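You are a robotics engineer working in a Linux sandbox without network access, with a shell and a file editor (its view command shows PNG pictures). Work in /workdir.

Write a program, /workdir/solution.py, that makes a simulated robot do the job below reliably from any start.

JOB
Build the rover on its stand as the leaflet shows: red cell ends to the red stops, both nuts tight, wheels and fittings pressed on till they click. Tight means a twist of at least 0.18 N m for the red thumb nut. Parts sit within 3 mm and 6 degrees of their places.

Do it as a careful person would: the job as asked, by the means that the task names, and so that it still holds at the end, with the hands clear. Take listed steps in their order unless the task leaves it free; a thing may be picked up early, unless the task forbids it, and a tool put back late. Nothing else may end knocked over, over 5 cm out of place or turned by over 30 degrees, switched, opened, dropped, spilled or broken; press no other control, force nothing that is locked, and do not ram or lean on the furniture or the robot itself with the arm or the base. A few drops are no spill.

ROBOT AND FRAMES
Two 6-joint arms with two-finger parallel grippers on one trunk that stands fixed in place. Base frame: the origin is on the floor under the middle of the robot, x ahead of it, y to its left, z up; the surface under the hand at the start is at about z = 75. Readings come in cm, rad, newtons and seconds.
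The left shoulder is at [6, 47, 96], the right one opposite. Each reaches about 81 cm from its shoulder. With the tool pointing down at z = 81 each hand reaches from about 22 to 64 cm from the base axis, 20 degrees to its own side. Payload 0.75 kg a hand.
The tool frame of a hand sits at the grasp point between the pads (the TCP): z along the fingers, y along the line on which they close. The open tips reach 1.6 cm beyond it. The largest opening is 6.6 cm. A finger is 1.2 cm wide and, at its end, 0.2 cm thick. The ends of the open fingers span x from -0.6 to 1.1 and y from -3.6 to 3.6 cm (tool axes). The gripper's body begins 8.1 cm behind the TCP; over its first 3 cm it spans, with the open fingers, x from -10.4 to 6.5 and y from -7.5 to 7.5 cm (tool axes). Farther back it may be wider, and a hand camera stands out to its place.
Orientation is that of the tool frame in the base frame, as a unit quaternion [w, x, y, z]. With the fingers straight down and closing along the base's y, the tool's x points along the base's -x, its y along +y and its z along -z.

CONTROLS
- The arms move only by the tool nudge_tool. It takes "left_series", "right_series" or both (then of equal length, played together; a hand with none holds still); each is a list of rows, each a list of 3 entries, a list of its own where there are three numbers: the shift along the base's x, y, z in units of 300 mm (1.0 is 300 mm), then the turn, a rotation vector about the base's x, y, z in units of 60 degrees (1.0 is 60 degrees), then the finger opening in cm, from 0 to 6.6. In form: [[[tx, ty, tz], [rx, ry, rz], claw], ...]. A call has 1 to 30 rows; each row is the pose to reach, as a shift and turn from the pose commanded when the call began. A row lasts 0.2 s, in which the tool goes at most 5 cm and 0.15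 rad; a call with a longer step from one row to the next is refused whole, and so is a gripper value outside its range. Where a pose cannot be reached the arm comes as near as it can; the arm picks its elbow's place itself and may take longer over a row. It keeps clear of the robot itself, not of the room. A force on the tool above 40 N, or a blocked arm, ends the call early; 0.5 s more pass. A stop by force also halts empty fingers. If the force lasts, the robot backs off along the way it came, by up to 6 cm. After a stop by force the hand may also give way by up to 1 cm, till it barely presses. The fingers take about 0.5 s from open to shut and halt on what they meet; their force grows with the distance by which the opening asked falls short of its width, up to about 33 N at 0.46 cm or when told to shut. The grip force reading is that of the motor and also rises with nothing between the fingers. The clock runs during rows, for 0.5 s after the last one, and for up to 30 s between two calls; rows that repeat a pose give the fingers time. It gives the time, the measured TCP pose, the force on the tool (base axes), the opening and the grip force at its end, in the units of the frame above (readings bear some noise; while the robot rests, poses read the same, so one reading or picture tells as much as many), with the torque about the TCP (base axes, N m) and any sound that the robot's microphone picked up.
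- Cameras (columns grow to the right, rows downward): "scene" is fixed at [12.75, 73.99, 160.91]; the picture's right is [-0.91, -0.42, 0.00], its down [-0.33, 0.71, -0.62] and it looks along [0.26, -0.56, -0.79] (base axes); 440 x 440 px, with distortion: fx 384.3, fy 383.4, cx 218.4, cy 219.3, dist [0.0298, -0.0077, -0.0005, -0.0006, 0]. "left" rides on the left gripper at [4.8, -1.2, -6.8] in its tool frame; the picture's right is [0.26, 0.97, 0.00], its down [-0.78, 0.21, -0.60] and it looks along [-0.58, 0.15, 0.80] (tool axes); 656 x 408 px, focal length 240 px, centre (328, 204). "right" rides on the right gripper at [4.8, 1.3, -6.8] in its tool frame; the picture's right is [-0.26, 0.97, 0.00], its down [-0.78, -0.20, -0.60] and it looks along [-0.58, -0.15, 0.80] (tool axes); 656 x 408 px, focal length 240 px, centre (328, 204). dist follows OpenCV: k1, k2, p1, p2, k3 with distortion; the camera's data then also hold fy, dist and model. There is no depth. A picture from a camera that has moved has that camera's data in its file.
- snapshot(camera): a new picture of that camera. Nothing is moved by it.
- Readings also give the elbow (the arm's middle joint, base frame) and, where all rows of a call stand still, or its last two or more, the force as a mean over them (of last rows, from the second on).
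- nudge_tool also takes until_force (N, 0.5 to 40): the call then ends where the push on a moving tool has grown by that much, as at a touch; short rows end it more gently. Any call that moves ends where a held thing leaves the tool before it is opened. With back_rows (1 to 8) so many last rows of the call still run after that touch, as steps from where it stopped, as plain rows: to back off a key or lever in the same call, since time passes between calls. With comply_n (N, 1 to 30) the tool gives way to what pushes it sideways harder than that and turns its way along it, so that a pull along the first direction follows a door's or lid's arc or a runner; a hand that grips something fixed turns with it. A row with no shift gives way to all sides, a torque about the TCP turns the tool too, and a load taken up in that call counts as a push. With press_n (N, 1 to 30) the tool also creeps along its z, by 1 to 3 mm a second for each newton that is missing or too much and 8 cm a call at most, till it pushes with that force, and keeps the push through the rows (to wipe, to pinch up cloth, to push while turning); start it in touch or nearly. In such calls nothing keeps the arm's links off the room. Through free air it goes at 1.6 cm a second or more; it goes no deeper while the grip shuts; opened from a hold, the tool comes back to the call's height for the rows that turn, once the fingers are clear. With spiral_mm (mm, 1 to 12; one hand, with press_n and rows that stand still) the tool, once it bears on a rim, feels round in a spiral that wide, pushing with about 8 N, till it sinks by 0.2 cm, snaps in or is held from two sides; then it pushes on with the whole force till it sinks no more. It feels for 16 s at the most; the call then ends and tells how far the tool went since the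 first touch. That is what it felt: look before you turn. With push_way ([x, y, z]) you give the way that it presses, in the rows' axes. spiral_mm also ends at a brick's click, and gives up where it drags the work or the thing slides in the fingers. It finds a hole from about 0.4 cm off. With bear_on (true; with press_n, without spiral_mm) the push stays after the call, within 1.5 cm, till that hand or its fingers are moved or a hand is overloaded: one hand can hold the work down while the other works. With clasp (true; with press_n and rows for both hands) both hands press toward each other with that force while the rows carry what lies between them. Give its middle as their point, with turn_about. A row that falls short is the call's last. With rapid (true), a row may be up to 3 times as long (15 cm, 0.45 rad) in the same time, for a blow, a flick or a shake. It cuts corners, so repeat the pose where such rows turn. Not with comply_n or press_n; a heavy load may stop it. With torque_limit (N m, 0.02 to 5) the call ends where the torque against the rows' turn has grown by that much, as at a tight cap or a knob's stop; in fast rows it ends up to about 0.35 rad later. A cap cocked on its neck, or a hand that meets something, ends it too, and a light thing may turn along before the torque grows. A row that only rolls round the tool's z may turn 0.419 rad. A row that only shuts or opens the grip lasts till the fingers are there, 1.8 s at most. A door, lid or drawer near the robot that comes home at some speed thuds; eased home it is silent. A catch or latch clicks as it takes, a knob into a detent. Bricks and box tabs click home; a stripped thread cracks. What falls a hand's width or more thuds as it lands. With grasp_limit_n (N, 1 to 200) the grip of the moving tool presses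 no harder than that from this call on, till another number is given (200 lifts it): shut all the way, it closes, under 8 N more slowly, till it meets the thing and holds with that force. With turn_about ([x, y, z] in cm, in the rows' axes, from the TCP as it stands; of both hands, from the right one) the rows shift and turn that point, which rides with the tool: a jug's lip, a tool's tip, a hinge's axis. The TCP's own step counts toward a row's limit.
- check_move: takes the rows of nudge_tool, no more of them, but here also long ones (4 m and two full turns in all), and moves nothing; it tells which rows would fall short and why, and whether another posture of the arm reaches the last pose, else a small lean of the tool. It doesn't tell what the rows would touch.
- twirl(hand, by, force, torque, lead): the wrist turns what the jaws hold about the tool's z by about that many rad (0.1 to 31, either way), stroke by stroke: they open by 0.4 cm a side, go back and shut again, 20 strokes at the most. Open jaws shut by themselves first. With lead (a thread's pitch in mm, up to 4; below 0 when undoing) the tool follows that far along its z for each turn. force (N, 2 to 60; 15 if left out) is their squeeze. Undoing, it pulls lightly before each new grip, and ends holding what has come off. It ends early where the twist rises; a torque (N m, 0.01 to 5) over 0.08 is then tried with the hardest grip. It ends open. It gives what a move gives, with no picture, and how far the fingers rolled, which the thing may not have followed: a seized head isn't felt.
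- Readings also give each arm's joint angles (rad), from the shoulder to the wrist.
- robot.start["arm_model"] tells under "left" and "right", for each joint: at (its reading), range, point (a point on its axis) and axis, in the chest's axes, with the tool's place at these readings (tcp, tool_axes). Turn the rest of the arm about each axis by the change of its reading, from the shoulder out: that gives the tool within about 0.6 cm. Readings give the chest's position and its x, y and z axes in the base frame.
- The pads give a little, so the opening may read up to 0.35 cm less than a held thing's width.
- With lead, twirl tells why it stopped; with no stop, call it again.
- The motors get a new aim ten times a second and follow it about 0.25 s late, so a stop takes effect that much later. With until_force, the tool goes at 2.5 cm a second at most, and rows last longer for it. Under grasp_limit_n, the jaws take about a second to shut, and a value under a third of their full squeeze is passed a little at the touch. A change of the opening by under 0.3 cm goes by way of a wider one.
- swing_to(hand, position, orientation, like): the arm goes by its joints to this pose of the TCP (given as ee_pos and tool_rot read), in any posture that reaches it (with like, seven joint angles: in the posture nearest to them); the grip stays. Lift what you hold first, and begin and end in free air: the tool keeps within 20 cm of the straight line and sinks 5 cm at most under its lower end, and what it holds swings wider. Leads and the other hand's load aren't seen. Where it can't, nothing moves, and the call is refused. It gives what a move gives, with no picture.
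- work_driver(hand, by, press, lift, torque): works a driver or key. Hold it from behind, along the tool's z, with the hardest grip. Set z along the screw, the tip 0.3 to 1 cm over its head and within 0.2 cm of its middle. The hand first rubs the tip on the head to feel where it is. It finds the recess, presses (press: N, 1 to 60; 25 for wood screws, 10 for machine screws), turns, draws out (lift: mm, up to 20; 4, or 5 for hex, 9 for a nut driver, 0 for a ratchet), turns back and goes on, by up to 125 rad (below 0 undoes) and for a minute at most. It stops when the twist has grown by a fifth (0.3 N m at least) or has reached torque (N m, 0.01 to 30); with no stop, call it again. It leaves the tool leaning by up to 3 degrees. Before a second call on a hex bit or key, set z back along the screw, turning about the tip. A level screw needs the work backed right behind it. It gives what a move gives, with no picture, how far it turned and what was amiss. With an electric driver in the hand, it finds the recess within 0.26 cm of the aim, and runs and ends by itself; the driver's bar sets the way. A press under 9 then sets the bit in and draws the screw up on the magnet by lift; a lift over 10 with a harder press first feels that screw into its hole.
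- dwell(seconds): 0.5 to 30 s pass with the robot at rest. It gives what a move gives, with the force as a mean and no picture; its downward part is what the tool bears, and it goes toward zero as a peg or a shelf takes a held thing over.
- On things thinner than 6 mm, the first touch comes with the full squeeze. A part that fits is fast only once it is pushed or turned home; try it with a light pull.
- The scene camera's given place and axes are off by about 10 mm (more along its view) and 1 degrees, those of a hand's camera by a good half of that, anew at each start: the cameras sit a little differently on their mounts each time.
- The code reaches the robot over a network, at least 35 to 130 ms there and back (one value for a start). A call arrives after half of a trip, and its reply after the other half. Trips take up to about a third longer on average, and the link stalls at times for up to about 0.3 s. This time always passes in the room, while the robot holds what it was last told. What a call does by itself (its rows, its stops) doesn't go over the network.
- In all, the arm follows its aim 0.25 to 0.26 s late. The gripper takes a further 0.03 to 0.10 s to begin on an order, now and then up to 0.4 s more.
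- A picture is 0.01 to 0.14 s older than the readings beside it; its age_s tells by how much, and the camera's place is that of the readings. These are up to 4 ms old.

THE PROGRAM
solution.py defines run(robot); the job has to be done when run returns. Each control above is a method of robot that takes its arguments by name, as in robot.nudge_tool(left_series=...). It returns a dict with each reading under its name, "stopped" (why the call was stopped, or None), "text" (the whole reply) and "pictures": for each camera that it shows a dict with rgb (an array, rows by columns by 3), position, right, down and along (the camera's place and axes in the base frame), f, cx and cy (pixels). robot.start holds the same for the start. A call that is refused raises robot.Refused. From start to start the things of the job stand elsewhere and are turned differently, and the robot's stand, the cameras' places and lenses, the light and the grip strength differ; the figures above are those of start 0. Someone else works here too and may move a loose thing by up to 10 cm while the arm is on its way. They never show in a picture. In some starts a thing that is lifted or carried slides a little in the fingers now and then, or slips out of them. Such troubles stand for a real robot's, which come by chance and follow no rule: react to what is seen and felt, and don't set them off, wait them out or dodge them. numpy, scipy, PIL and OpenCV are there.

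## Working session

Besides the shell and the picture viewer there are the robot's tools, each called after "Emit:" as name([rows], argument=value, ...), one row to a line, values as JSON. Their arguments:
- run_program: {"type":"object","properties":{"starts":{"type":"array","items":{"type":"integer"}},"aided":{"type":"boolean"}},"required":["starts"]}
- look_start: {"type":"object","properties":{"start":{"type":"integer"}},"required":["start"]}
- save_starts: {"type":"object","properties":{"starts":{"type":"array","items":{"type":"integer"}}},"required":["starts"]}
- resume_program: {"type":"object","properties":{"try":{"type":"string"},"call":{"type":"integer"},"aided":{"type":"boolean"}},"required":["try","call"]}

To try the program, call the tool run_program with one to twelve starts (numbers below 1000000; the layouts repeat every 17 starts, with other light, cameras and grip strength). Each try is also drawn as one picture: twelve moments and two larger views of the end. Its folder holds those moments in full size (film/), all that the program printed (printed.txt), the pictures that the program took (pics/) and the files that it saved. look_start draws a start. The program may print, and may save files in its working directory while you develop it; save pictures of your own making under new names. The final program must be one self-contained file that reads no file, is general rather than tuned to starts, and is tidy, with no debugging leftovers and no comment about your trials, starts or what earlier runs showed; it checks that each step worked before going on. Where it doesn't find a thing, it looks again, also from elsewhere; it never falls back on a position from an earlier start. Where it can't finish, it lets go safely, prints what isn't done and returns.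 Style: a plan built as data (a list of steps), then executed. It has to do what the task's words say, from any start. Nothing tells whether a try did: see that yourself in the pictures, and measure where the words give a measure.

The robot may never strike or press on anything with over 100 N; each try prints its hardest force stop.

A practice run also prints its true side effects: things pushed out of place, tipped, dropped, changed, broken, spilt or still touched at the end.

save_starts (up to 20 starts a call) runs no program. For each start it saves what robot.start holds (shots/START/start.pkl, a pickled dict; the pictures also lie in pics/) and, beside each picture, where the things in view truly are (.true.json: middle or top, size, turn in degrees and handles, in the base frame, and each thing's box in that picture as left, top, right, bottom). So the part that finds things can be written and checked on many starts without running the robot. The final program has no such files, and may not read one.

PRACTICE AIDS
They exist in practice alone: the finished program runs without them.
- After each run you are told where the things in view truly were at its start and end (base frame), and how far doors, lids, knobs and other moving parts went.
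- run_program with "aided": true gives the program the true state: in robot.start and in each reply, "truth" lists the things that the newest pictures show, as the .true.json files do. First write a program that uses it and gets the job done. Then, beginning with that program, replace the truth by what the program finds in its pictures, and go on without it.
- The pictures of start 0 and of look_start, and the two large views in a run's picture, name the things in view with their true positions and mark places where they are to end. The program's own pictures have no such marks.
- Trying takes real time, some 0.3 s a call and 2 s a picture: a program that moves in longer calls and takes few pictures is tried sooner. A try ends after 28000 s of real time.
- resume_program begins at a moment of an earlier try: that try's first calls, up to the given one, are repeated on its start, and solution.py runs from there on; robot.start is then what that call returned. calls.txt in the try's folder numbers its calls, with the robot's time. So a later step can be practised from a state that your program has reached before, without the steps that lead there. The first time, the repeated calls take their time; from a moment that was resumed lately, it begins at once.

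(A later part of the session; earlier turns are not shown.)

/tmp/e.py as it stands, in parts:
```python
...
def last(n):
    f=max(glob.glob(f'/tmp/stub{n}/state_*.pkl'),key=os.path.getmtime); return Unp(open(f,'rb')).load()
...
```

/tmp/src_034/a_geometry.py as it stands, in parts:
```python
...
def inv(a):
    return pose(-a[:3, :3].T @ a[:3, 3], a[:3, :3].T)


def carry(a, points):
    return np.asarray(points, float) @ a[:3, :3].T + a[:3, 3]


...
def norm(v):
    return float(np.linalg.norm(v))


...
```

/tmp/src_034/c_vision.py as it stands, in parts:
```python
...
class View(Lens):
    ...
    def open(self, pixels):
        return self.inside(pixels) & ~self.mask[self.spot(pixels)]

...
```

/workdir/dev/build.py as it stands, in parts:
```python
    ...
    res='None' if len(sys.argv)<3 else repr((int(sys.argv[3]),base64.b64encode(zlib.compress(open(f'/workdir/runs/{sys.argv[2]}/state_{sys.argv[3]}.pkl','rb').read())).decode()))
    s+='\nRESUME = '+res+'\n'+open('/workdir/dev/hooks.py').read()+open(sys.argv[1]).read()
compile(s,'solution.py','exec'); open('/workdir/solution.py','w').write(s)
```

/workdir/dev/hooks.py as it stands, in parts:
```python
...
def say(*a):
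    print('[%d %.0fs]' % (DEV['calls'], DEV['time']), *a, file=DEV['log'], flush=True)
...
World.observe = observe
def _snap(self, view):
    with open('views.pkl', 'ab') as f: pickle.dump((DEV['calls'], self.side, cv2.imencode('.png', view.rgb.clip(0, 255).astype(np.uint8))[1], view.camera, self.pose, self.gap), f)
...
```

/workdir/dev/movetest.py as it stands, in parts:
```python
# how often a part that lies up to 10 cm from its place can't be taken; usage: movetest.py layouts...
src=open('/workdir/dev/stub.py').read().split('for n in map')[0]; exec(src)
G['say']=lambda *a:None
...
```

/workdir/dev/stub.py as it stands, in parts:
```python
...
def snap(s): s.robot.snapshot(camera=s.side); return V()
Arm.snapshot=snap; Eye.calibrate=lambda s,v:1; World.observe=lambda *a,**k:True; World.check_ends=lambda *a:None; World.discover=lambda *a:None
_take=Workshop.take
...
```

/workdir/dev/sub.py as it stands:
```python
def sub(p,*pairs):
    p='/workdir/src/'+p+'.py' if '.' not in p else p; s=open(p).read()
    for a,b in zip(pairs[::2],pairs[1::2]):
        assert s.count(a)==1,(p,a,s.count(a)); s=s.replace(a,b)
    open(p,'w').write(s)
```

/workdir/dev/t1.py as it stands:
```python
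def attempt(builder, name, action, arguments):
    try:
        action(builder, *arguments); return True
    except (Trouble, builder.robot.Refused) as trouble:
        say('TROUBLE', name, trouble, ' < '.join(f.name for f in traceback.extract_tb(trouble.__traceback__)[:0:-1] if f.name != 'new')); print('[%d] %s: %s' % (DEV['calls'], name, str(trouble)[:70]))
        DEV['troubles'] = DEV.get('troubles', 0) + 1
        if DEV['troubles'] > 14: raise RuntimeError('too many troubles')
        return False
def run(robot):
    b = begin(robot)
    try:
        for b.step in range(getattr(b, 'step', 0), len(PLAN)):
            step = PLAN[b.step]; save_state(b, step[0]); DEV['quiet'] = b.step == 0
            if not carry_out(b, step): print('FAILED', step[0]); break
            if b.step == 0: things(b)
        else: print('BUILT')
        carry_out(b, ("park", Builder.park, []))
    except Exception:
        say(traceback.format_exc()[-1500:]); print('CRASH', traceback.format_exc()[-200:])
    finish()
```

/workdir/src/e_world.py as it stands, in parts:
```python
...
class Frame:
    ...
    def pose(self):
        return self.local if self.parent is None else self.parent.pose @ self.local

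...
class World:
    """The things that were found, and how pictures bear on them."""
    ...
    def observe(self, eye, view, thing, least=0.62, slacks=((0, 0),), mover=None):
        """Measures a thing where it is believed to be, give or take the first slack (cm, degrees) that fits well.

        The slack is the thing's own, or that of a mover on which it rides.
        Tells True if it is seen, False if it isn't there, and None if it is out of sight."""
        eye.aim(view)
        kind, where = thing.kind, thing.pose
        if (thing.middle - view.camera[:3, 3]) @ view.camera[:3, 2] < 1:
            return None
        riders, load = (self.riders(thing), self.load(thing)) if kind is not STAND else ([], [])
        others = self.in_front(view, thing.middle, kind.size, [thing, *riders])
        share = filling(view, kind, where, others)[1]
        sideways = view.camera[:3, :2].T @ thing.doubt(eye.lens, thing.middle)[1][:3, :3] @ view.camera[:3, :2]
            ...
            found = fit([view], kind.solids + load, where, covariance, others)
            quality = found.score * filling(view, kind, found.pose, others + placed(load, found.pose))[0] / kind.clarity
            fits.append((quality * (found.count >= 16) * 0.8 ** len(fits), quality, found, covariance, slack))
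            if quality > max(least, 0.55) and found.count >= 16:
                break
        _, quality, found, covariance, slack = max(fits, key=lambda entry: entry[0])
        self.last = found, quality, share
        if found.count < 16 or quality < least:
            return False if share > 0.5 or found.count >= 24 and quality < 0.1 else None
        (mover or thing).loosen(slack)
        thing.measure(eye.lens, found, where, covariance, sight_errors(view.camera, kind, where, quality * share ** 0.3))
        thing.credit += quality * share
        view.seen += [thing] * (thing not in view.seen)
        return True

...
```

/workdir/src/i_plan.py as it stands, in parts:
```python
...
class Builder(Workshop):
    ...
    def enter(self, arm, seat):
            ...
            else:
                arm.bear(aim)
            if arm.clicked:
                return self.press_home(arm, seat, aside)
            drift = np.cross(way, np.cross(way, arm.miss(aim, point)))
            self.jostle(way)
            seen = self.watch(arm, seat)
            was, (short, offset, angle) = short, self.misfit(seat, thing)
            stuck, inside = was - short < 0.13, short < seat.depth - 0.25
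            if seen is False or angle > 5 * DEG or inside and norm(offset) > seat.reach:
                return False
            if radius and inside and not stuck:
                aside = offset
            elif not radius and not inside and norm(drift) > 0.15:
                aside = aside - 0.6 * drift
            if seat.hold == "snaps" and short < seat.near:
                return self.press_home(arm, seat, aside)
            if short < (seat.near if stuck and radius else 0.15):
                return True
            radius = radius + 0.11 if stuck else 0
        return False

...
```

```bash
cd /workdir; cat > /tmp/e2.py <<'E'
exec(open('dev/sub.py').read())
sub('e_world','''            return False if share > 0.5 or found.count >= 24 and quality < 0.1 else None
''','''            return False if quality < (0.65 * least if share > 0.5 else 0.1 * (found.count >= 24)) else None
''','''Tells True if it is seen, False if it isn't there, and None if it is out of sight."""''','''Tells True if it is seen, False if it isn't there, and None if the picture doesn't tell."""''')
sub('i_plan','short < seat.depth - 0.25\n','short < seat.depth - 0.2\n','elif not radius and not inside and norm(drift) > 0.15:','elif stuck and not radius and not inside and norm(drift) > 0.15:')
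sub('dev/stub.py','World.observe=lambda *a,**k:True;','World.observe=World.track=lambda *a,**k:True;')
sub('dev/hooks.py','''def _snap(self, view):''','''_track = World.track
def track(self, eye, view, thing, point, mover):
    before = inv(eye.pose) @ thing.pose; p = carry(inv(thing.pose), point); self.last = None; out = _track(self, eye, view, thing, point, mover)
    say('  track', out, *(('s%.2f n%d' % (self.last[1], self.last[0].count), 'raw', thing.pose[:3, :3].T @ (carry(self.last[0].pose, p) - point), 'd', thing.pose[:3, :3].T @ (carry(thing.pose, p) - point)) if out else ()))
    return out
World.track = track
def _snap(self, view):''')
E
python /tmp/e2.py; python dev/build.py dev/t1.py; (timeout 500 python dev/stub.py 38 2>&1 | tail -3) & (timeout 500 python dev/stub.py 40 2>&1 | tail -3); wait; cat dev/build.py
```

```text
BUILT
38 sim 1092s pics 211 cpu 90s
BUILT
40 sim 1268s pics 234 cpu 138s
# usage: build.py [tail.py [run_folder call]]
import sys,glob,base64,zlib
s=''.join(open(f).read() for f in sorted(glob.glob('/workdir/src/*.py')))
if len(sys.argv)>1:
    res='None' if len(sys.argv)<3 else repr((int(sys.argv[3]),base64.b64encode(zlib.compress(open(f'/workdir/runs/{sys.argv[2]}/state_{sys.argv[3]}.pkl','rb').read())).decode()))
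    s+='\nRESUME = '+res+'\n'+open('/workdir/dev/hooks.py').read()+open(sys.argv[1]).read()
compile(s,'solution.py','exec'); open('/workdir/solution.py','w').write(s)
```

```bash
cd /workdir; rm -rf /tmp/src_035; cp -r src /tmp/src_035; python dev/build.py dev/t1.py; df -h /workdir | tail -1
```

```text
/dev/vda        252G  7.0G   75G   9% /
```

Emit:
run_program(starts=[69,53,71,74,58,77,65,66])

```text
start 69: the program ran to its end; ended at 906 s after 602 calls; force stops 0; side effects: none; picture: runs/035_start69/film.png
truly, at the start (base frame, cm): build stand middle [54.9, 25.7, 76.8], turned 94.0 degrees; orange chassis middle [52.8, 69.8, 77.4], turned -91.0 degrees; blue deck middle [53.4, 56.0, 77.7], turned -91.0 degrees; gear motor middle [53.1, 9.3, 76.6], turned -173.0 degrees; gear motor middle [53.1, 0.1, 76.6], turned -173.0 degrees; gear motor middle [47.7, 9.3, 76.6], turned -173.0 degrees; gear motor middle [47.7, 0.1, 76.6], turned -173.0 degrees; teal cell middle [53.1, -8.9, 76.3], turned -161.0 degrees; teal cell middle [47.7, -8.9, 76.3], turned -161.0 degrees; rover wheel middle [60.1, 10.8, 78.4], turned -104.0 degrees; rover wheel middle [60.1, 4.1, 78.4], turned -104.0 degrees; rover wheel middle [60.1, -2.6, 78.4], turned -104.0 degrees; rover wheel middle [60.1, -9.3, 78.4], turned -104.0 degrees; red thumb nut middle [52.8, 43.2, 75.8], turned 157.0 degrees; red thumb nut middle [48.2, 37.3, 75.8], turned 66.0 degrees; white bumper middle [48.2, 79.5, 76.4], turned -18.0 degrees
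truly, at the end (base frame, cm): build stand middle [54.9, 25.7, 76.8], turned 94.0 degrees; orange chassis middle [55.8, 25.8, 79.8], turned 93.0 degrees; blue deck middle [53.4, 56.0, 77.7], turned -91.0 degrees; gear motor middle [61.2, 22.4, 79.4], turned -176.0 degrees; gear motor middle [48.9, 21.8, 79.4], turned -177.0 degrees; gear motor middle [60.8, 29.8, 79.4], turned 3.0 degrees; gear motor middle [48.5, 29.1, 79.4], turned 3.0 degrees; teal cell middle [52.8, 25.7, 79.1], turned -177.0 degrees; teal cell middle [56.9, 25.8, 79.1], turned -177.0 degrees; rover wheel middle [60.0, 11.1, 78.4], turned -179.0 degrees; rover wheel middle [60.0, 4.4, 78.4], turned -179.0 degrees; rover wheel middle [60.1, -2.2, 78.4], turned -179.0 degrees; rover wheel middle [60.1, -8.9, 78.4], turned 0.0 degrees; red thumb nut middle [52.8, 43.2, 75.8], turned 157.0 degrees; red thumb nut middle [48.2, 37.3, 75.8], turned 66.0 degrees; white bumper middle [48.2, 79.5, 76.4], turned -18.0 degrees
[198] fit the rear right motor: the left arm stopped: stopped in row 1 (left hand): the held thing lef
[199] regroup: the motor slipped out
[434] fit the front cell: a pose is out of reach
[551] fit the bumper: no grip takes the bumper to its place
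[563] fit the bumper: no grip takes the bumper to its place
[573] fit the bumper: no grip takes the bumper to its place
[582] fit the bumper: no grip takes the bumper to its place
[590] fit the bumper: no grip takes the bumper to its place
[598] fit the bumper: no grip takes the bumper to its place
FAILED fit the bumper

start 53: the program ran to its end; ended at 1613 s after 1014 calls; force stops 0; side effects: none; picture: runs/035_start53/film.png
truly, at the start (base frame, cm): build stand middle [47.5, 20.0, 76.8], turned -90.0 degrees; orange chassis middle [47.4, 56.3, 77.4], turned -90.0 degrees; blue deck middle [50.6, 37.6, 77.7], turned -158.0 degrees; gear motor middle [48.1, -0.7, 76.6], turned -172.0 degrees; gear motor middle [48.1, -9.9, 76.6], turned -172.0 degrees; gear motor middle [42.7, -0.7, 76.6], turned -172.0 degrees; gear motor middle [42.7, -9.9, 76.6], turned -172.0 degrees; teal cell middle [48.1, -18.9, 76.3], turned -160.0 degrees; teal cell middle [42.7, -18.9, 76.3], turned -160.0 degrees; rover wheel middle [55.1, 0.8, 78.4], turned -103.0 degrees; rover wheel middle [55.1, -5.9, 78.4], turned -103.0 degrees; rover wheel middle [55.1, -12.6, 78.4], turned -103.0 degrees; rover wheel middle [55.1, -19.3, 78.4], turned -103.0 degrees; red thumb nut middle [28.1, 31.3, 75.8], turned -119.0 degrees; red thumb nut middle [34.9, 13.8, 75.8], turned 72.0 degrees; white bumper middle [32.1, 53.9, 76.7], turned -105.0 degrees
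truly, at the end (base frame, cm): build stand middle [47.5, 20.0, 76.8], turned -90.0 degrees; orange chassis middle [48.5, 20.0, 79.8], turned 89.0 degrees; blue deck middle [47.5, 20.1, 82.2], turned 90.0 degrees; rover wheel middle [53.8, 27.6, 79.4], turned -1.0 degrees; rover wheel middle [53.6, 12.4, 79.4], turned 179.0 degrees; rover wheel middle [41.4, 27.7, 79.5], turned -1.0 degrees; rover wheel middle [41.3, 12.5, 79.4], turned 179.0 degrees; red thumb nut middle [47.6, 24.7, 81.9], turned 54.0 degrees; red thumb nut middle [47.5, 15.3, 81.9], turned -14.0 degrees; white bumper middle [58.3, 19.9, 79.6], turned 89.0 degrees; green rover board middle [42.1, 20.1, 82.5], turned 90.0 degrees; round laser scanner middle [49.9, 20.1, 84.7], turned -100.0 degrees; blue sonar sensor middle [55.8, 20.1, 83.0], turned 89.0 degrees; black aerial middle [39.3, 24.6, 85.8], turned -135.0 degrees; yellow lead middle [32.6, -44.8, 75.7]; white lead middle [40.8, -44.9, 75.7]
[677] fit the board: the fingers don't close on the board alone
BUILT

start 71: the program ran to its end; ended at 1170 s after 745 calls; force stops 0; side effects: none; picture: runs/035_start71/film.png
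truly, at the start (base frame, cm): build stand middle [47.5, 15.0, 76.8], turned -90.0 degrees; orange chassis middle [47.4, 51.3, 77.4], turned -90.0 degrees; blue deck middle [50.7, 31.1, 77.7], turned -113.0 degrees; gear motor middle [48.1, -5.7, 76.6], turned -173.0 degrees; gear motor middle [48.1, -14.9, 76.6], turned -173.0 degrees; gear motor middle [42.7, -5.7, 76.6], turned -173.0 degrees; gear motor middle [42.7, -14.9, 76.6], turned -173.0 degrees; teal cell middle [48.1, -23.9, 76.3], turned -161.0 degrees; teal cell middle [42.7, -23.9, 76.3], turned -161.0 degrees; rover wheel middle [55.1, -4.2, 78.4], turned -104.0 degrees; rover wheel middle [55.1, -10.9, 78.4], turned -104.0 degrees; rover wheel middle [55.1, -17.6, 78.4], turned -104.0 degrees; rover wheel middle [55.1, -24.3, 78.4], turned -104.0 degrees; red thumb nut middle [29.2, 26.9, 75.8], turned -142.0 degrees; red thumb nut middle [30.6, 3.6, 75.8], turned 70.0 degrees; white bumper middle [33.1, 51.3, 76.7], turned -90.0 degrees
truly, at the end (base frame, cm): build stand middle [47.4, 15.0, 76.8], turned -90.0 degrees; orange chassis middle [48.4, 15.0, 79.8], turned 88.0 degrees; blue deck middle [47.4, 15.0, 82.2], turned 88.0 degrees; gear motor middle [53.8, 18.4, 79.4], turned -2.0 degrees; gear motor middle [41.3, 18.9, 79.5], turned -2.0 degrees; rover wheel middle [55.7, -4.5, 78.4], turned -1.0 degrees; rover wheel middle [55.5, -11.2, 78.4], turned -1.0 degrees; rover wheel middle [55.4, -17.8, 78.4], turned 0.0 degrees; rover wheel middle [55.4, -24.5, 78.4], turned 0.0 degrees; red thumb nut middle [47.6, 19.7, 81.9], turned -47.0 degrees; red thumb nut middle [47.3, 10.3, 81.9], turned 165.0 degrees; white bumper middle [58.2, 14.7, 79.6], turned 88.0 degrees; green rover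 board middle [28.5, 23.6, 76.0], turned -92.0 degrees; round laser scanner middle [70.5, -25.5, 76.9], turned -83.0 degrees; blue sonar sensor middle [55.7, 14.7, 83.0], turned 88.0 degrees; black aerial middle [35.2, -25.9, 79.9], turned -91.0 degrees
[710] fit the board: the left arm stopped: stopped in row 10 (left hand): the held thing le
[711] regroup: the board slipped out
[717] fit the board: no grip takes the board to its place
[723] fit the board: no grip takes the board to its place
[729] fit the board: no grip takes the board to its place
[735] fit the board: no grip takes the board to its place
[741] fit the board: no grip takes the board to its place
FAILED fit the board

start 74: the program ran to its end; ended at 1705 s after 1106 calls; force stops 0; side effects: none; picture: runs/035_start74/film.png
truly, at the start (base frame, cm): build stand middle [54.7, 16.4, 76.8], turned -10.0 degrees; orange chassis middle [47.4, 51.3, 77.4], turned -90.0 degrees; blue deck middle [48.3, 37.5, 77.7], turned -90.0 degrees; gear motor middle [48.1, -5.7, 76.6], turned -174.0 degrees; gear motor middle [48.1, -14.9, 76.6], turned -174.0 degrees; gear motor middle [42.7, -5.7, 76.6], turned -174.0 degrees; gear motor middle [42.7, -14.9, 76.6], turned -174.0 degrees; teal cell middle [48.1, -23.9, 76.3], turned -162.0 degrees; teal cell middle [42.7, -23.9, 76.3], turned -162.0 degrees; rover wheel middle [55.1, -4.2, 78.4], turned -104.0 degrees; rover wheel middle [55.1, -10.9, 78.4], turned -104.0 degrees; rover wheel middle [55.1, -17.6, 78.4], turned -104.0 degrees; rover wheel middle [55.1, -24.3, 78.4], turned -104.0 degrees; red thumb nut middle [27.5, 45.4, 75.8], turned 16.0 degrees; red thumb nut middle [32.2, 16.2, 75.8], turned -160.0 degrees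; white bumper middle [45.3, 62.0, 76.4], turned 8.0 degrees
truly, at the end (base frame, cm): orange chassis middle [50.9, 17.8, 79.8], turned 14.0 degrees; blue deck middle [50.7, 18.8, 82.2], turned 15.0 degrees; gear motor middle [48.7, 11.9, 79.4], turned 105.0 degrees; gear motor middle [45.6, 23.9, 79.4], turned -75.0 degrees; rover wheel middle [44.9, 10.9, 79.4], turned 105.0 degrees; rover wheel middle [59.6, 14.7, 79.4], turned -74.0 degrees; rover wheel middle [56.5, 26.6, 79.4], turned -76.0 degrees; rover wheel middle [41.8, 22.9, 79.4], turned 103.0 degrees; red thumb nut middle [55.2, 19.9, 81.9], turned 139.0 degrees; red thumb nut middle [46.1, 17.6, 81.9], turned -57.0 degrees; white bumper middle [53.4, 8.3, 79.6], turned 14.0 degrees; green rover board middle [49.4, 24.0, 82.5], turned 15.0 degrees; round laser scanner middle [51.3, 16.5, 84.7], turned 39.0 degrees; blue sonar sensor middle [52.8, 10.8, 83.0], turned 14.0 degrees; black aerial middle [53.0, 27.9, 85.8], turned -166.0 degrees; yellow lead middle [32.6, -49.8, 75.7]
BUILT

start 58: the program ran to its end; ended at 1305 s after 873 calls; force stops 0; side effects: none; picture: runs/035_start58/film.png
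truly, at the start (base frame, cm): build stand middle [33.5, 30.8, 76.8], turned 178.0 degrees; orange chassis middle [47.4, 66.3, 77.4], turned -90.0 degrees; blue deck middle [47.7, 46.5, 77.7], turned 97.0 degrees; gear motor middle [48.1, 9.3, 76.6], turned -174.0 degrees; gear motor middle [48.1, 0.1, 76.6], turned -174.0 degrees; gear motor middle [42.7, 9.3, 76.6], turned -174.0 degrees; gear motor middle [42.7, 0.1, 76.6], turned -174.0 degrees; teal cell middle [48.1, -8.9, 76.3], turned -161.0 degrees; teal cell middle [42.7, -8.9, 76.3], turned -161.0 degrees; rover wheel middle [55.1, 10.8, 78.4], turned -104.0 degrees; rover wheel middle [55.1, 4.1, 78.4], turned -104.0 degrees; rover wheel middle [55.1, -2.6, 78.4], turned -104.0 degrees; rover wheel middle [55.1, -9.3, 78.4], turned -104.0 degrees; red thumb nut middle [28.1, 75.8, 75.8], turned -164.0 degrees; red thumb nut middle [27.2, 57.0, 75.8], turned 170.0 degrees; white bumper middle [35.5, 58.2, 76.7], turned -166.0 degrees
truly, at the end (base frame, cm): orange chassis middle [33.5, 29.8, 79.8], turned -2.0 degrees; blue deck middle [33.6, 30.7, 82.2], turned -2.0 degrees; gear motor middle [29.7, 24.7, 79.5], turned 88.0 degrees; gear motor middle [30.2, 37.1, 79.4], turned 89.0 degrees; rover wheel middle [40.9, 24.4, 79.4], turned -91.0 degrees; rover wheel middle [25.8, 24.8, 79.5], turned 88.0 degrees; rover wheel middle [41.4, 36.7, 79.5], turned -92.0 degrees; rover wheel middle [26.2, 37.2, 79.4], turned 89.0 degrees; red thumb nut middle [28.9, 30.9, 81.9], turned -64.0 degrees; red thumb nut middle [38.3, 30.6, 81.9], turned -106.0 degrees; white bumper middle [33.2, 20.0, 79.6], turned -2.0 degrees; green rover board middle [33.8, 36.1, 82.5], turned -2.0 degrees; round laser scanner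 middle [33.5, 28.3, 84.7], turned 75.0 degrees; blue sonar sensor middle [33.3, 22.4, 83.0], turned -2.0 degrees; black aerial middle [38.4, 38.8, 85.8], turned -163.0 degrees; yellow lead middle [32.6, -34.8, 75.7]
BUILT

start 77: the program ran to its end; ended at 758 s after 522 calls; force stops 1, the hardest at 40 N; side effects: none; picture: runs/035_start77/film.png
truly, at the start (base frame, cm): build stand middle [52.5, 15.0, 76.8], turned -90.0 degrees; orange chassis middle [52.3, 51.3, 77.4], turned -90.0 degrees; blue deck middle [54.6, 33.5, 77.7], turned -122.0 degrees; gear motor middle [53.1, -5.7, 76.6], turned -173.0 degrees; gear motor middle [53.1, -14.9, 76.6], turned -173.0 degrees; gear motor middle [47.7, -5.7, 76.6], turned -173.0 degrees; gear motor middle [47.7, -14.9, 76.6], turned -173.0 degrees; teal cell middle [53.1, -23.9, 76.3], turned -161.0 degrees; teal cell middle [47.7, -23.9, 76.3], turned -161.0 degrees; rover wheel middle [60.1, -4.2, 78.4], turned -104.0 degrees; rover wheel middle [60.1, -10.9, 78.4], turned -104.0 degrees; rover wheel middle [60.1, -17.6, 78.4], turned -104.0 degrees; rover wheel middle [60.1, -24.3, 78.4], turned -104.0 degrees; red thumb nut middle [35.5, 15.1, 75.8], turned 73.0 degrees; red thumb nut middle [33.0, 56.6, 75.8], turned -50.0 degrees; white bumper middle [31.9, 41.0, 76.4], turned 76.0 degrees
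truly, at the end (base frame, cm): orange chassis middle [53.1, 15.6, 79.8], turned 82.0 degrees; blue deck middle [54.6, 33.5, 77.7], turned -122.0 degrees; gear motor middle [57.8, 11.3, 79.4], turned 172.0 degrees; gear motor middle [49.4, -4.4, 77.2], turned 161.0 degrees; gear motor middle [58.7, 18.5, 79.4], turned -8.0 degrees; gear motor middle [46.5, 20.2, 79.4], turned -13.0 degrees; teal cell middle [56.8, -29.1, 76.3], turned 178.0 degrees; teal cell middle [51.2, -28.9, 76.3], turned 178.0 degrees; rover wheel middle [64.2, -9.7, 78.4], turned 178.0 degrees; rover wheel middle [64.0, -16.4, 78.4], turned 179.0 degrees; rover wheel middle [63.8, -23.1, 78.4], turned -3.0 degrees; rover wheel middle [63.6, -29.9, 78.4], turned -3.0 degrees; red thumb nut middle [35.5, 15.1, 75.8], turned 73.0 degrees; white bumper middle [31.9, 41.0, 76.4], turned 76.0 degrees; green rover board middle [44.2, 66.2, 76.1], turned -151.0 degrees; round laser scanner middle [40.2, 5.6, 76.9], turned -176.0 degrees
[242] fit the rear right motor: the left arm stopped: left hand out of reach, approached as far as the
[301] fit the rear right motor: the motor isn't seen in the fingers
[366] fit the rear right motor: the motor isn't seen in the fingers
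[430] fit the rear right motor: the left arm stopped: stopped in row 3 (left hand): the force on the t
[471] fit the rear right motor: the fingers don't close on the motor alone
[515] fit the rear right motor: the left arm stopped: stopped in row 3 (left hand): the held thing lef
[516] regroup: the motor slipped out
FAILED fit the rear right motor

start 65: the program ran to its end; ended at 289 s after 174 calls; force stops 0; side effects: none; picture: runs/035_start65/film.png
truly, at the start (base frame, cm): build stand middle [53.1, 28.4, 76.8], turned -22.0 degrees; orange chassis middle [45.2, 70.4, 77.4], turned -87.0 degrees; blue deck middle [46.8, 56.7, 77.7], turned -87.0 degrees; gear motor middle [48.1, 9.3, 76.6], turned -159.0 degrees; gear motor middle [48.1, 0.1, 76.6], turned -159.0 degrees; gear motor middle [42.7, 9.3, 76.6], turned -159.0 degrees; gear motor middle [42.7, 0.1, 76.6], turned -159.0 degrees; teal cell middle [48.1, -8.9, 76.3], turned -145.0 degrees; teal cell middle [42.7, -8.9, 76.3], turned -145.0 degrees; rover wheel middle [55.1, 10.8, 78.4], turned -100.0 degrees; rover wheel middle [55.1, 4.1, 78.4], turned -100.0 degrees; rover wheel middle [55.1, -2.6, 78.4], turned -100.0 degrees; rover wheel middle [55.1, -9.3, 78.4], turned -100.0 degrees; red thumb nut middle [55.3, 41.8, 75.8], turned -33.0 degrees; red thumb nut middle [34.5, 39.5, 75.8], turned 124.0 degrees; white bumper middle [30.8, 69.7, 76.7], turned -87.0 degrees
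truly, at the end (base frame, cm): build stand middle [49.4, 30.0, 76.8], turned -37.0 degrees; orange chassis middle [48.8, 29.2, 79.8], turned -37.0 degrees; blue deck middle [46.8, 56.7, 77.7], turned -87.0 degrees; gear motor middle [50.9, 10.4, 76.7], turned -17.0 degrees; gear motor middle [48.1, 0.1, 76.6], turned 171.0 degrees; gear motor middle [48.6, 22.8, 79.4], turned 51.0 degrees; teal cell middle [48.1, -8.9, 76.3], turned -176.0 degrees; teal cell middle [42.7, -8.9, 76.3], turned -176.0 degrees; rover wheel middle [55.2, 10.7, 78.4], turned -1.0 degrees; rover wheel middle [55.1, 4.1, 78.4], turned -104.0 degrees; rover wheel middle [55.1, -2.6, 78.4], turned -104.0 degrees; rover wheel middle [55.1, -9.3, 78.4], turned -104.0 degrees; red thumb nut middle [55.3, 41.8, 75.8], turned -33.0 degrees; red thumb nut middle [34.5, 39.5, 75.8], turned 124.0 degrees; white bumper middle [30.8, 69.7, 76.7], turned -87.0 degrees; green rover board middle [34.2, 21.9, 76.1], turned -16.0 degrees
[137] fit the front right motor: the left arm stopped: stopped in row 10 (left hand): the held thing le
[138] regroup: the motor slipped out
[146] fit the front right motor: no grip takes the motor to its place
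[152] fit the front right motor: no grip takes the motor to its place
[158] fit the front right motor: no grip takes the motor to its place
[164] fit the front right motor: no grip takes the motor to its place
[170] fit the front right motor: no grip takes the motor to its place
FAILED fit the front right motor

start 66: the program ran to its end; ended at 1567 s after 1111 calls; force stops 0; side effects: none; picture: runs/035_start66/film.png
truly, at the start (base frame, cm): build stand middle [47.0, 31.1, 76.8], turned 180.0 degrees; orange chassis middle [52.4, 66.3, 77.4], turned -90.0 degrees; blue deck middle [53.3, 52.5, 77.7], turned -90.0 degrees; gear motor middle [53.1, 9.3, 76.6], turned -173.0 degrees; gear motor middle [53.1, 0.1, 76.6], turned -173.0 degrees; gear motor middle [47.7, 9.3, 76.6], turned -173.0 degrees; gear motor middle [47.7, 0.1, 76.6], turned -173.0 degrees; teal cell middle [53.1, -8.9, 76.3], turned -161.0 degrees; teal cell middle [47.7, -8.9, 76.3], turned -161.0 degrees; rover wheel middle [60.1, 10.8, 78.4], turned -104.0 degrees; rover wheel middle [60.1, 4.1, 78.4], turned -104.0 degrees; rover wheel middle [60.1, -2.6, 78.4], turned -104.0 degrees; rover wheel middle [60.1, -9.3, 78.4], turned -104.0 degrees; red thumb nut middle [37.1, 41.5, 75.8], turned -60.0 degrees; red thumb nut middle [31.4, 64.6, 75.8], turned -77.0 degrees; white bumper middle [38.0, 66.3, 76.7], turned -90.0 degrees
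truly, at the end (base frame, cm): orange chassis middle [46.8, 30.1, 79.8], turned -2.0 degrees; blue deck middle [46.8, 31.0, 82.2], turned -1.0 degrees; gear motor middle [43.1, 24.9, 79.4], turned 89.0 degrees; rover wheel middle [54.2, 24.7, 79.4], turned -91.0 degrees; rover wheel middle [39.1, 25.0, 79.4], turned 89.0 degrees; rover wheel middle [54.6, 37.0, 79.4], turned -92.0 degrees; rover wheel middle [39.4, 37.4, 79.4], turned 88.0 degrees; red thumb nut middle [42.1, 31.2, 81.9], turned -93.0 degrees; red thumb nut middle [51.5, 30.9, 81.9], turned 48.0 degrees; white bumper middle [46.5, 20.3, 79.6], turned -1.0 degrees; green rover board middle [46.9, 36.4, 82.5], turned -2.0 degrees; round laser scanner middle [46.7, 28.6, 84.7], turned 112.0 degrees; blue sonar sensor middle [46.6, 22.8, 83.0], turned -1.0 degrees; black aerial middle [51.5, 39.1, 85.8], turned 41.0 degrees; yellow lead middle [37.6, -34.8, 75.7]; white lead middle [45.8, -34.9, 75.7]
[231] fit the front cell: the left arm stopped: stopped in row 1 (left hand): the held thing lef
[232] regroup: the cell slipped out
[970] fit the rear left wheel: the left arm stopped: stopped in row 1 (left hand): the held thing lef
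[971] regroup: the wheel slipped out
BUILT
```

```bash
cd /workdir; for s in 69 71 65 77; do echo == $s; grep "TROUBLE\|STATE\|recovered\|route" runs/035_start$s/log.txt | cut -c1-170 | tail -32; done
```

```text
== 69
[140 222s] STATE fit the rear left motor rss 203 MB
[140 222s] route motor [47.88 -0.05 76.54] left grip 1 lean 25 relay None
[177 263s] STATE fit the rear right motor rss 203 MB
[177 263s] route motor [53.23 -0.03 76.6 ] left grip 5 lean 31 relay None
[198 287s] TROUBLE fit the rear right motor the left arm stopped: stopped in row 1 (left hand): the held thing left the tool; the commanded pose is now the measured one g
[199 288s] TROUBLE regroup the motor slipped out check_grip < regroup
[211 319s] recovered motor [53.3  -0.34 76.3 ] z [-0.   -1.    0.02]
[211 319s] route motor [53.3  -0.34 76.3 ] left grip 4 lean 25 relay None
[271 380s] STATE fit the front cell rss 280 MB
[271 380s] route cell [47.81 -9.2  76.17] right grip 2 lean 18 relay [47.88  4.02 76.35]
[290 406s] route cell [47.94  0.63 76.31] left grip 1 lean 20 relay None
[434 606s] TROUBLE fit the front cell a pose is out of reach postures < line < enter < insert < mount
[472 645s] STATE fit the rear cell rss 280 MB
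[472 645s] route cell [53.02 -9.27 76.19] right grip 2 lean 19 relay [47.88  4.02 76.35]
[490 670s] route cell [48.06  0.71 76.25] left grip 5 lean 22 relay None
[529 712s] STATE make room round the chassis rss 280 MB
[529 712s] STATE fit the bumper rss 280 MB
[529 712s] route bumper [ 54.27 -45.22  76.2 ] right grip 16 lean 36 relay [47.    9.48 75.45]
[537 738s] recovered bumper [ 54.06 -45.45  76.23] z [ 0.04 -1.    0.05]
[537 738s] route bumper [ 54.06 -45.45  76.23] right grip 16 lean 37 relay [47.    9.48 75.45]
[551 770s] recovered bumper [ 65.88 -36.78  75.85] z [-0.02  0.13 -0.99]
[551 770s] TROUBLE fit the bumper no grip takes the bumper to its place route < fetch < bring < mount
[563 791s] recovered bumper [ 66.2  -20.76  76.2 ] z [ 0.32  0.29 -0.9 ]
[563 791s] TROUBLE fit the bumper no grip takes the bumper to its place route < fetch < bring < mount
[573 818s] recovered bumper [ 59.58 -12.04  73.29] z [ 0.22  0.25 -0.94]
[573 818s] TROUBLE fit the bumper no grip takes the bumper to its place route < fetch < bring < mount
[582 843s] recovered bumper [63.73 -0.12 77.56] z [-0.99  0.05 -0.1 ]
[582 843s] TROUBLE fit the bumper no grip takes the bumper to its place route < fetch < bring < mount
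[590 869s] recovered bumper [63.54 -0.22 77.23] z [-0.95 -0.32  0.07]
[590 869s] TROUBLE fit the bumper no grip takes the bumper to its place route < fetch < bring < mount
[598 894s] recovered bumper [63.54  0.15 77.79] z [-0.5  -0.16 -0.85]
[598 894s] TROUBLE fit the bumper no grip takes the bumper to its place route < fetch < bring < mount
== 71
[238 342s] route cell [43.42 -4.72 76.46] left grip 2 lean 21 relay None
[270 377s] STATE fit the rear cell rss 201 MB
[270 377s] route cell [ 49.2  -23.76  76.2 ] right grip 0 lean 9 relay [43.43 -1.49 76.35]
[288 402s] route cell [43.62 -4.66 76.56] left grip 5 lean 21 relay None
[317 434s] STATE make room round the chassis rss 201 MB
[317 434s] STATE fit the bumper rss 201 MB
[317 434s] route bumper [33.23 51.6  76.72] left grip 5 lean 13 relay None
[352 479s] STATE fit the deck rss 201 MB
[352 479s] route deck [51.16 31.55 77.68] left grip 31 lean 0 relay None
[381 513s] STATE fit the left nut rss 201 MB
[381 513s] route nut [29.61 27.05 75.88] left grip 0 lean 1 relay None
[407 548s] STATE tighten the left nut rss 201 MB
[514 756s] STATE fit the right nut rss 201 MB
[514 756s] route nut [31.28  3.64 75.73] left grip 0 lean 5 relay None
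[537 784s] STATE tighten the right nut rss 201 MB
[656 1002s] STATE fit the sensor rss 201 MB
[656 1002s] route sensor [38.62  0.45 76.3 ] left grip 31 lean 4 relay [49.07 53.86 75.94]
[672 1031s] route sensor [48.41 52.51 76.14] left grip 25 lean 48 relay None
[700 1067s] STATE fit the board rss 201 MB
[700 1067s] route board [33.4  19.87 76.01] left grip 37 lean 0 relay None
[710 1084s] TROUBLE fit the board the left arm stopped: stopped in row 10 (left hand): the held thing left the tool; the commanded pose is now the measured one go < trave
[711 1085s] TROUBLE regroup the board slipped out check_grip < regroup
[717 1092s] recovered board [28.92 23.77 76.06] z [-0.07 -0.   -1.  ]
[717 1092s] TROUBLE fit the board no grip takes the board to its place route < fetch < bring < mount
[723 1108s] recovered board [28.93 23.77 76.03] z [-0.07  0.   -1.  ]
[723 1108s] TROUBLE fit the board no grip takes the board to its place route < fetch < bring < mount
[729 1124s] recovered board [28.92 23.76 76.04] z [-0.06  0.   -1.  ]
[729 1124s] TROUBLE fit the board no grip takes the board to its place route < fetch < bring < mount
[735 1140s] recovered board [28.93 23.78 76.06] z [-0.08  0.01 -1.  ]
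[735 1140s] TROUBLE fit the board no grip takes the board to its place route < fetch < bring < mount
[741 1156s] recovered board [28.92 23.76 76.05] z [-0.07  0.01 -1.  ]
[741 1156s] TROUBLE fit the board no grip takes the board to its place route < fetch < bring < mount
== 65
[0 0s] STATE find the kit rss 99 MB
[26 63s] STATE make room round the stand rss 202 MB
[26 63s] route stand [53.56 28.51 76.79] left grip 0 lean 0 relay None
[59 128s] STATE fit the chassis rss 202 MB
[59 128s] route chassis [45.22 70.58 77.54] left grip 1 lean 0 relay None
[95 167s] STATE fit the front left motor rss 202 MB
[95 167s] route motor [43.03  9.3  76.61] left grip 0 lean 3 relay None
[127 201s] STATE fit the front right motor rss 202 MB
[127 201s] route motor [48.46  9.36 76.65] left grip 1 lean 14 relay None
[137 216s] TROUBLE fit the front right motor the left arm stopped: stopped in row 10 (left hand): the held thing left the tool; the commanded pose is now the measured one
[138 217s] TROUBLE regroup the motor slipped out check_grip < regroup
[146 230s] recovered motor [51.16 10.51 76.75] z [-0.29 -0.96  0.05]
[146 230s] TROUBLE fit the front right motor no grip takes the motor to its place route < fetch < bring < mount
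[152 243s] recovered motor [51.22 10.5  76.62] z [-0.26 -0.97  0.  ]
[152 243s] TROUBLE fit the front right motor no grip takes the motor to its place route < fetch < bring < mount
[158 255s] recovered motor [51.24 10.47 76.66] z [-0.27 -0.96  0.01]
[158 255s] TROUBLE fit the front right motor no grip takes the motor to its place route < fetch < bring < mount
[164 267s] recovered motor [51.18 10.5  76.67] z [-0.28 -0.96  0.02]
[164 267s] TROUBLE fit the front right motor no grip takes the motor to its place route < fetch < bring < mount
[170 279s] recovered motor [51.22 10.51 76.6 ] z [-0.26 -0.97 -0.01]
[170 279s] TROUBLE fit the front right motor no grip takes the motor to its place route < fetch < bring < mount
== 77
[39 110s] route board [48.08  5.49 76.04] left grip 5 lean 15 relay [43.  67.  75.2]
[61 152s] STATE fit the chassis rss 200 MB
[61 152s] route chassis [51.36 51.96 77.39] left grip 6 lean 0 relay None
[94 192s] STATE fit the front left motor rss 200 MB
[94 192s] route motor [47.21 -5.33 76.7 ] left grip 4 lean 29 relay None
[137 234s] STATE fit the front right motor rss 200 MB
[137 234s] route motor [52.7  -5.25 76.54] left grip 8 lean 37 relay None
[171 270s] STATE fit the rear left motor rss 200 MB
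[171 270s] route motor [ 47.31 -14.6   76.58] right grip 0 lean 6 relay [47.22 -1.97 76.69]
[188 294s] route motor [47.38 -5.29 76.59] left grip 5 lean 29 relay None
[226 338s] STATE fit the rear right motor rss 200 MB
[226 338s] route motor [ 52.77 -14.62  76.65] right grip 0 lean 14 relay [47.22 -1.97 76.69]
[233 358s] recovered motor [52.79 -7.8  76.65] z [ 0.04 -1.    0.01]
[233 358s] route motor [52.79 -7.8  76.65] left grip 8 lean 37 relay None
[242 374s] TROUBLE fit the rear right motor the left arm stopped: left hand out of reach, approached as far as the arm can go < line < settle < take < fetch < bring < mou
[248 381s] route motor [53.09 -8.07 76.62] right grip 0 lean 22 relay [47.22 -1.97 76.69]
[267 408s] route motor [47.21 -5.31 76.59] left grip 5 lean 28 relay None
[301 452s] TROUBLE fit the rear right motor the motor isn't seen in the fingers check_hold < watch < approach < bring < mount
[327 489s] recovered motor [48.44 -8.37 76.57] z [ 0.08 -1.   -0.02]
[327 489s] route motor [48.44 -8.37 76.57] left grip 9 lean 33 relay None
[366 539s] TROUBLE fit the rear right motor the motor isn't seen in the fingers check_hold < watch < enter < insert < mount
[392 576s] recovered motor [48.67 -9.85 76.62] z [-0.03 -1.   -0.  ]
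[392 576s] route motor [48.67 -9.85 76.62] right grip 0 lean 8 relay [47.22 -1.97 76.69]
[408 599s] route motor [47.38 -5.12 77.35] left grip 4 lean 30 relay None
[411 609s] route motor [47.25 -4.27 77.36] left grip 1 lean 22 relay None
[430 634s] TROUBLE fit the rear right motor the left arm stopped: stopped in row 3 (left hand): the force on the tool passed its limit at 40 N (the readings are from afte
[438 644s] route motor [47.32 -4.28 77.32] left grip 0 lean 23 relay None
[471 682s] TROUBLE fit the rear right motor the fingers don't close on the motor alone take < fetch < bring < mount
[482 706s] recovered motor [48.26 -4.02 77.18] z [ 0.04 -0.94  0.33]
[482 706s] route motor [48.26 -4.02 77.18] left grip 4 lean 34 relay None
[515 747s] TROUBLE fit the rear right motor the left arm stopped: stopped in row 3 (left hand): the held thing left the tool; the commanded pose is now the measured one g
[516 748s] TROUBLE regroup the motor slipped out check_grip < regroup
```

```bash
cd /workdir; awk -F'[][ ]' '$2>=226 && $2<=330' runs/035_start77/log.txt | grep -v "weigh\|see wheel\|see cell\|see stand\|see lidar" | cut -c1-175 | head -120
```

```text
[226 338s]   see chassis True q0.94 sh0.69 n640 d [ 0.    0.   -0.02] [-0.1 -0.   0. ]
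[226 338s]   see motor True q0.69 sh1.00 n149 d [-0.04 -0.01  0.02] [-0.7 -2.1 -0.2]
[226 338s]   misfit 0.06 0.06 1.8 off seat [ 0.   -0.06  0.03] [-1.7 -0.   0.2]
[226 338s] SEATED rear left motor True off seat [ 0.   -0.06  0.03] [-1.7 -0.   0.2]
[226 338s] STATE fit the rear right motor rss 200 MB
[226 338s] route motor [ 52.77 -14.62  76.65] right grip 0 lean 14 relay [47.22 -1.97 76.69]
[229 347s]   see motor False q0.13 sh1.00 n82 d [0. 0. 0.] [0. 0. 0.]
[229 347s]   see antenna True q1.03 sh0.98 n70 d [ 0.   -0.03 -0.02] [ 0.8 -0.3  4. ]
[229 347s] relocate motor False [ 52.75 -14.63  76.66]
[229 347s]   see motor False q0.18 sh1.00 n131 d [0. 0. 0.] [0. 0. 0.]
[231 353s]   see motor False q0.09 sh1.00 n90 d [0. 0. 0.] [0. 0. 0.]
[233 358s]   see motor False q0.14 sh0.98 n104 d [0. 0. 0.] [0. 0. 0.]
[233 358s] recovered motor [52.79 -7.8  76.65] z [ 0.04 -1.    0.01]
[233 358s] route motor [52.79 -7.8  76.65] left grip 8 lean 37 relay None
[236 368s]   see motor True q1.24 sh1.00 n90 d [-0.16  0.37  0.37] [-7.8 -1.1  5.4]
[238 370s]   see motor True q1.35 sh1.00 n120 d [-0.02 -0.    0.01] [ 0.9  0.2 -0.5]
[239 371s]   settled [-0.01 -0.04  0.04] [-0.   0.2  0.3] F [-4.7  5.7  0.6]
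[242 374s]    ! nudge_tool None ['left hand out of reach, approached as far as the arm can: row 2 (row 2: joint 2 at its end (1 is at the shoulder); short by 1.0 cm and 0.017 
[242 374s] TROUBLE fit the rear right motor the left arm stopped: left hand out of reach, approached as far as the arm can go < line < settle < take < fetch < bring < mount
[244 376s]   jaws left (3.42,) gap 3.42
[248 381s]   see chassis True q0.75 sh0.95 n816 d [-0.03  0.   -0.02] [-0.1 -0.  -0. ]
[248 381s] route motor [53.09 -8.07 76.62] right grip 0 lean 22 relay [47.22 -1.97 76.69]
[251 390s]   see motor False q0.14 sh1.00 n115 d [0. 0. 0.] [0. 0. 0.]
[251 390s] relocate motor True [52.6  -6.48 76.51]
[253 392s]   see motor True q1.14 sh1.00 n126 d [ 0.06 -0.09 -0.  ] [-1.7 -0.2 -0.4]
[255 394s]   settled [ 0.03 -0.02 -0.06] [-0.  -0.2  0.1] F [-1.2 -1.4 -0.4]
[259 398s]   settled [-0.08  0.04 -0.03] [ 0.1  0.3 -0.2] F [ 4.5  4.9 -1.5]
[260 399s]   jaws right (0,) gap 2.39
[263 402s]   see motor True q0.77 sh0.91 n146 d [0.08 0.01 0.01] [ 0.7 -0.2 -0.1]
[264 403s]   settled [-0.14 -0.08 -0.46] [-0.4  0.2  0.2] F [ 0.3  1.5 -0.2]
[265 405s]   bore [ 0.03 -0.02 -0.1 ] [-0.3  0.1 -0.2] F [ 0.5 -0.7 -0.1] gap 2.39
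[266 406s]   jaws right (3.34,) gap 3.37
[267 408s] route motor [47.21 -5.31 76.59] left grip 5 lean 28 relay None
[270 417s]   see motor True q1.01 sh1.00 n129 d [-0.39 -0.07 -0.05] [1.8 4.5 0.7]
[272 419s]   see motor True q1.16 sh0.99 n152 d [ 0.04 -0.06 -0.03] [-0.8 -3.4 -0.7]
[285 434s]   settled [0.42 0.57 1.5 ] [3.4 0.9 1.4] F [-2.1  3.1  4.6]
[297 446s]   settled [-0.93  2.5  -0.38] [9.7 5.4 2.5] F [-1.4  3.8 12. ]
[298 447s]   jaws left (0,) gap 2.36
[301 452s]   see chassis True q0.72 sh0.27 n220 d [-0.02  0.01 -0.  ] [-0.   0.1 -0. ]
[301 452s]   see motor None q0.14 sh0.88 n115 d [0. 0. 0.] [0. 0. 0.]
[301 452s] TROUBLE fit the rear right motor the motor isn't seen in the fingers check_hold < watch < approach < bring < mount
[305 456s]   see motor False q0.10 sh0.88 n137 d [0. 0. 0.] [0. 0. 0.]
[318 469s]   settled [0.11 0.18 1.08] [2.6 2.2 0.8] F [ 0.6 -0.7  0.5]
[319 471s]   bore [0.05 0.6  0.27] [3.6 2.4 1. ] F [-2.   2.7  5.5] gap 2.36
[320 472s]   jaws left (3.34,) gap 3.35
[325 484s]   see chassis True q0.73 sh0.46 n254 d [0.02 0.06 0.01] [-0.   0.  -0.1]
[325 484s]   see motor True q0.68 sh0.86 n66 d [-0.02  0.11 -0.03] [-0.1  0.  -0.1]
[327 489s]   see chassis True q0.73 sh1.00 n471 d [-0.14  0.21 -0.08] [-0.2 -0.2 -0.2]
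[327 489s]   see motor None q0.59 sh0.88 n62 d [0. 0. 0.] [0. 0. 0.]
[327 489s] recovered motor [48.44 -8.37 76.57] z [ 0.08 -1.   -0.02]
[327 489s] route motor [48.44 -8.37 76.57] left grip 9 lean 33 relay None
[330 501s]   see motor True q1.09 sh1.00 n137 d [-0.03 -0.03 -0.07] [4.5 0.7 3.1]
```

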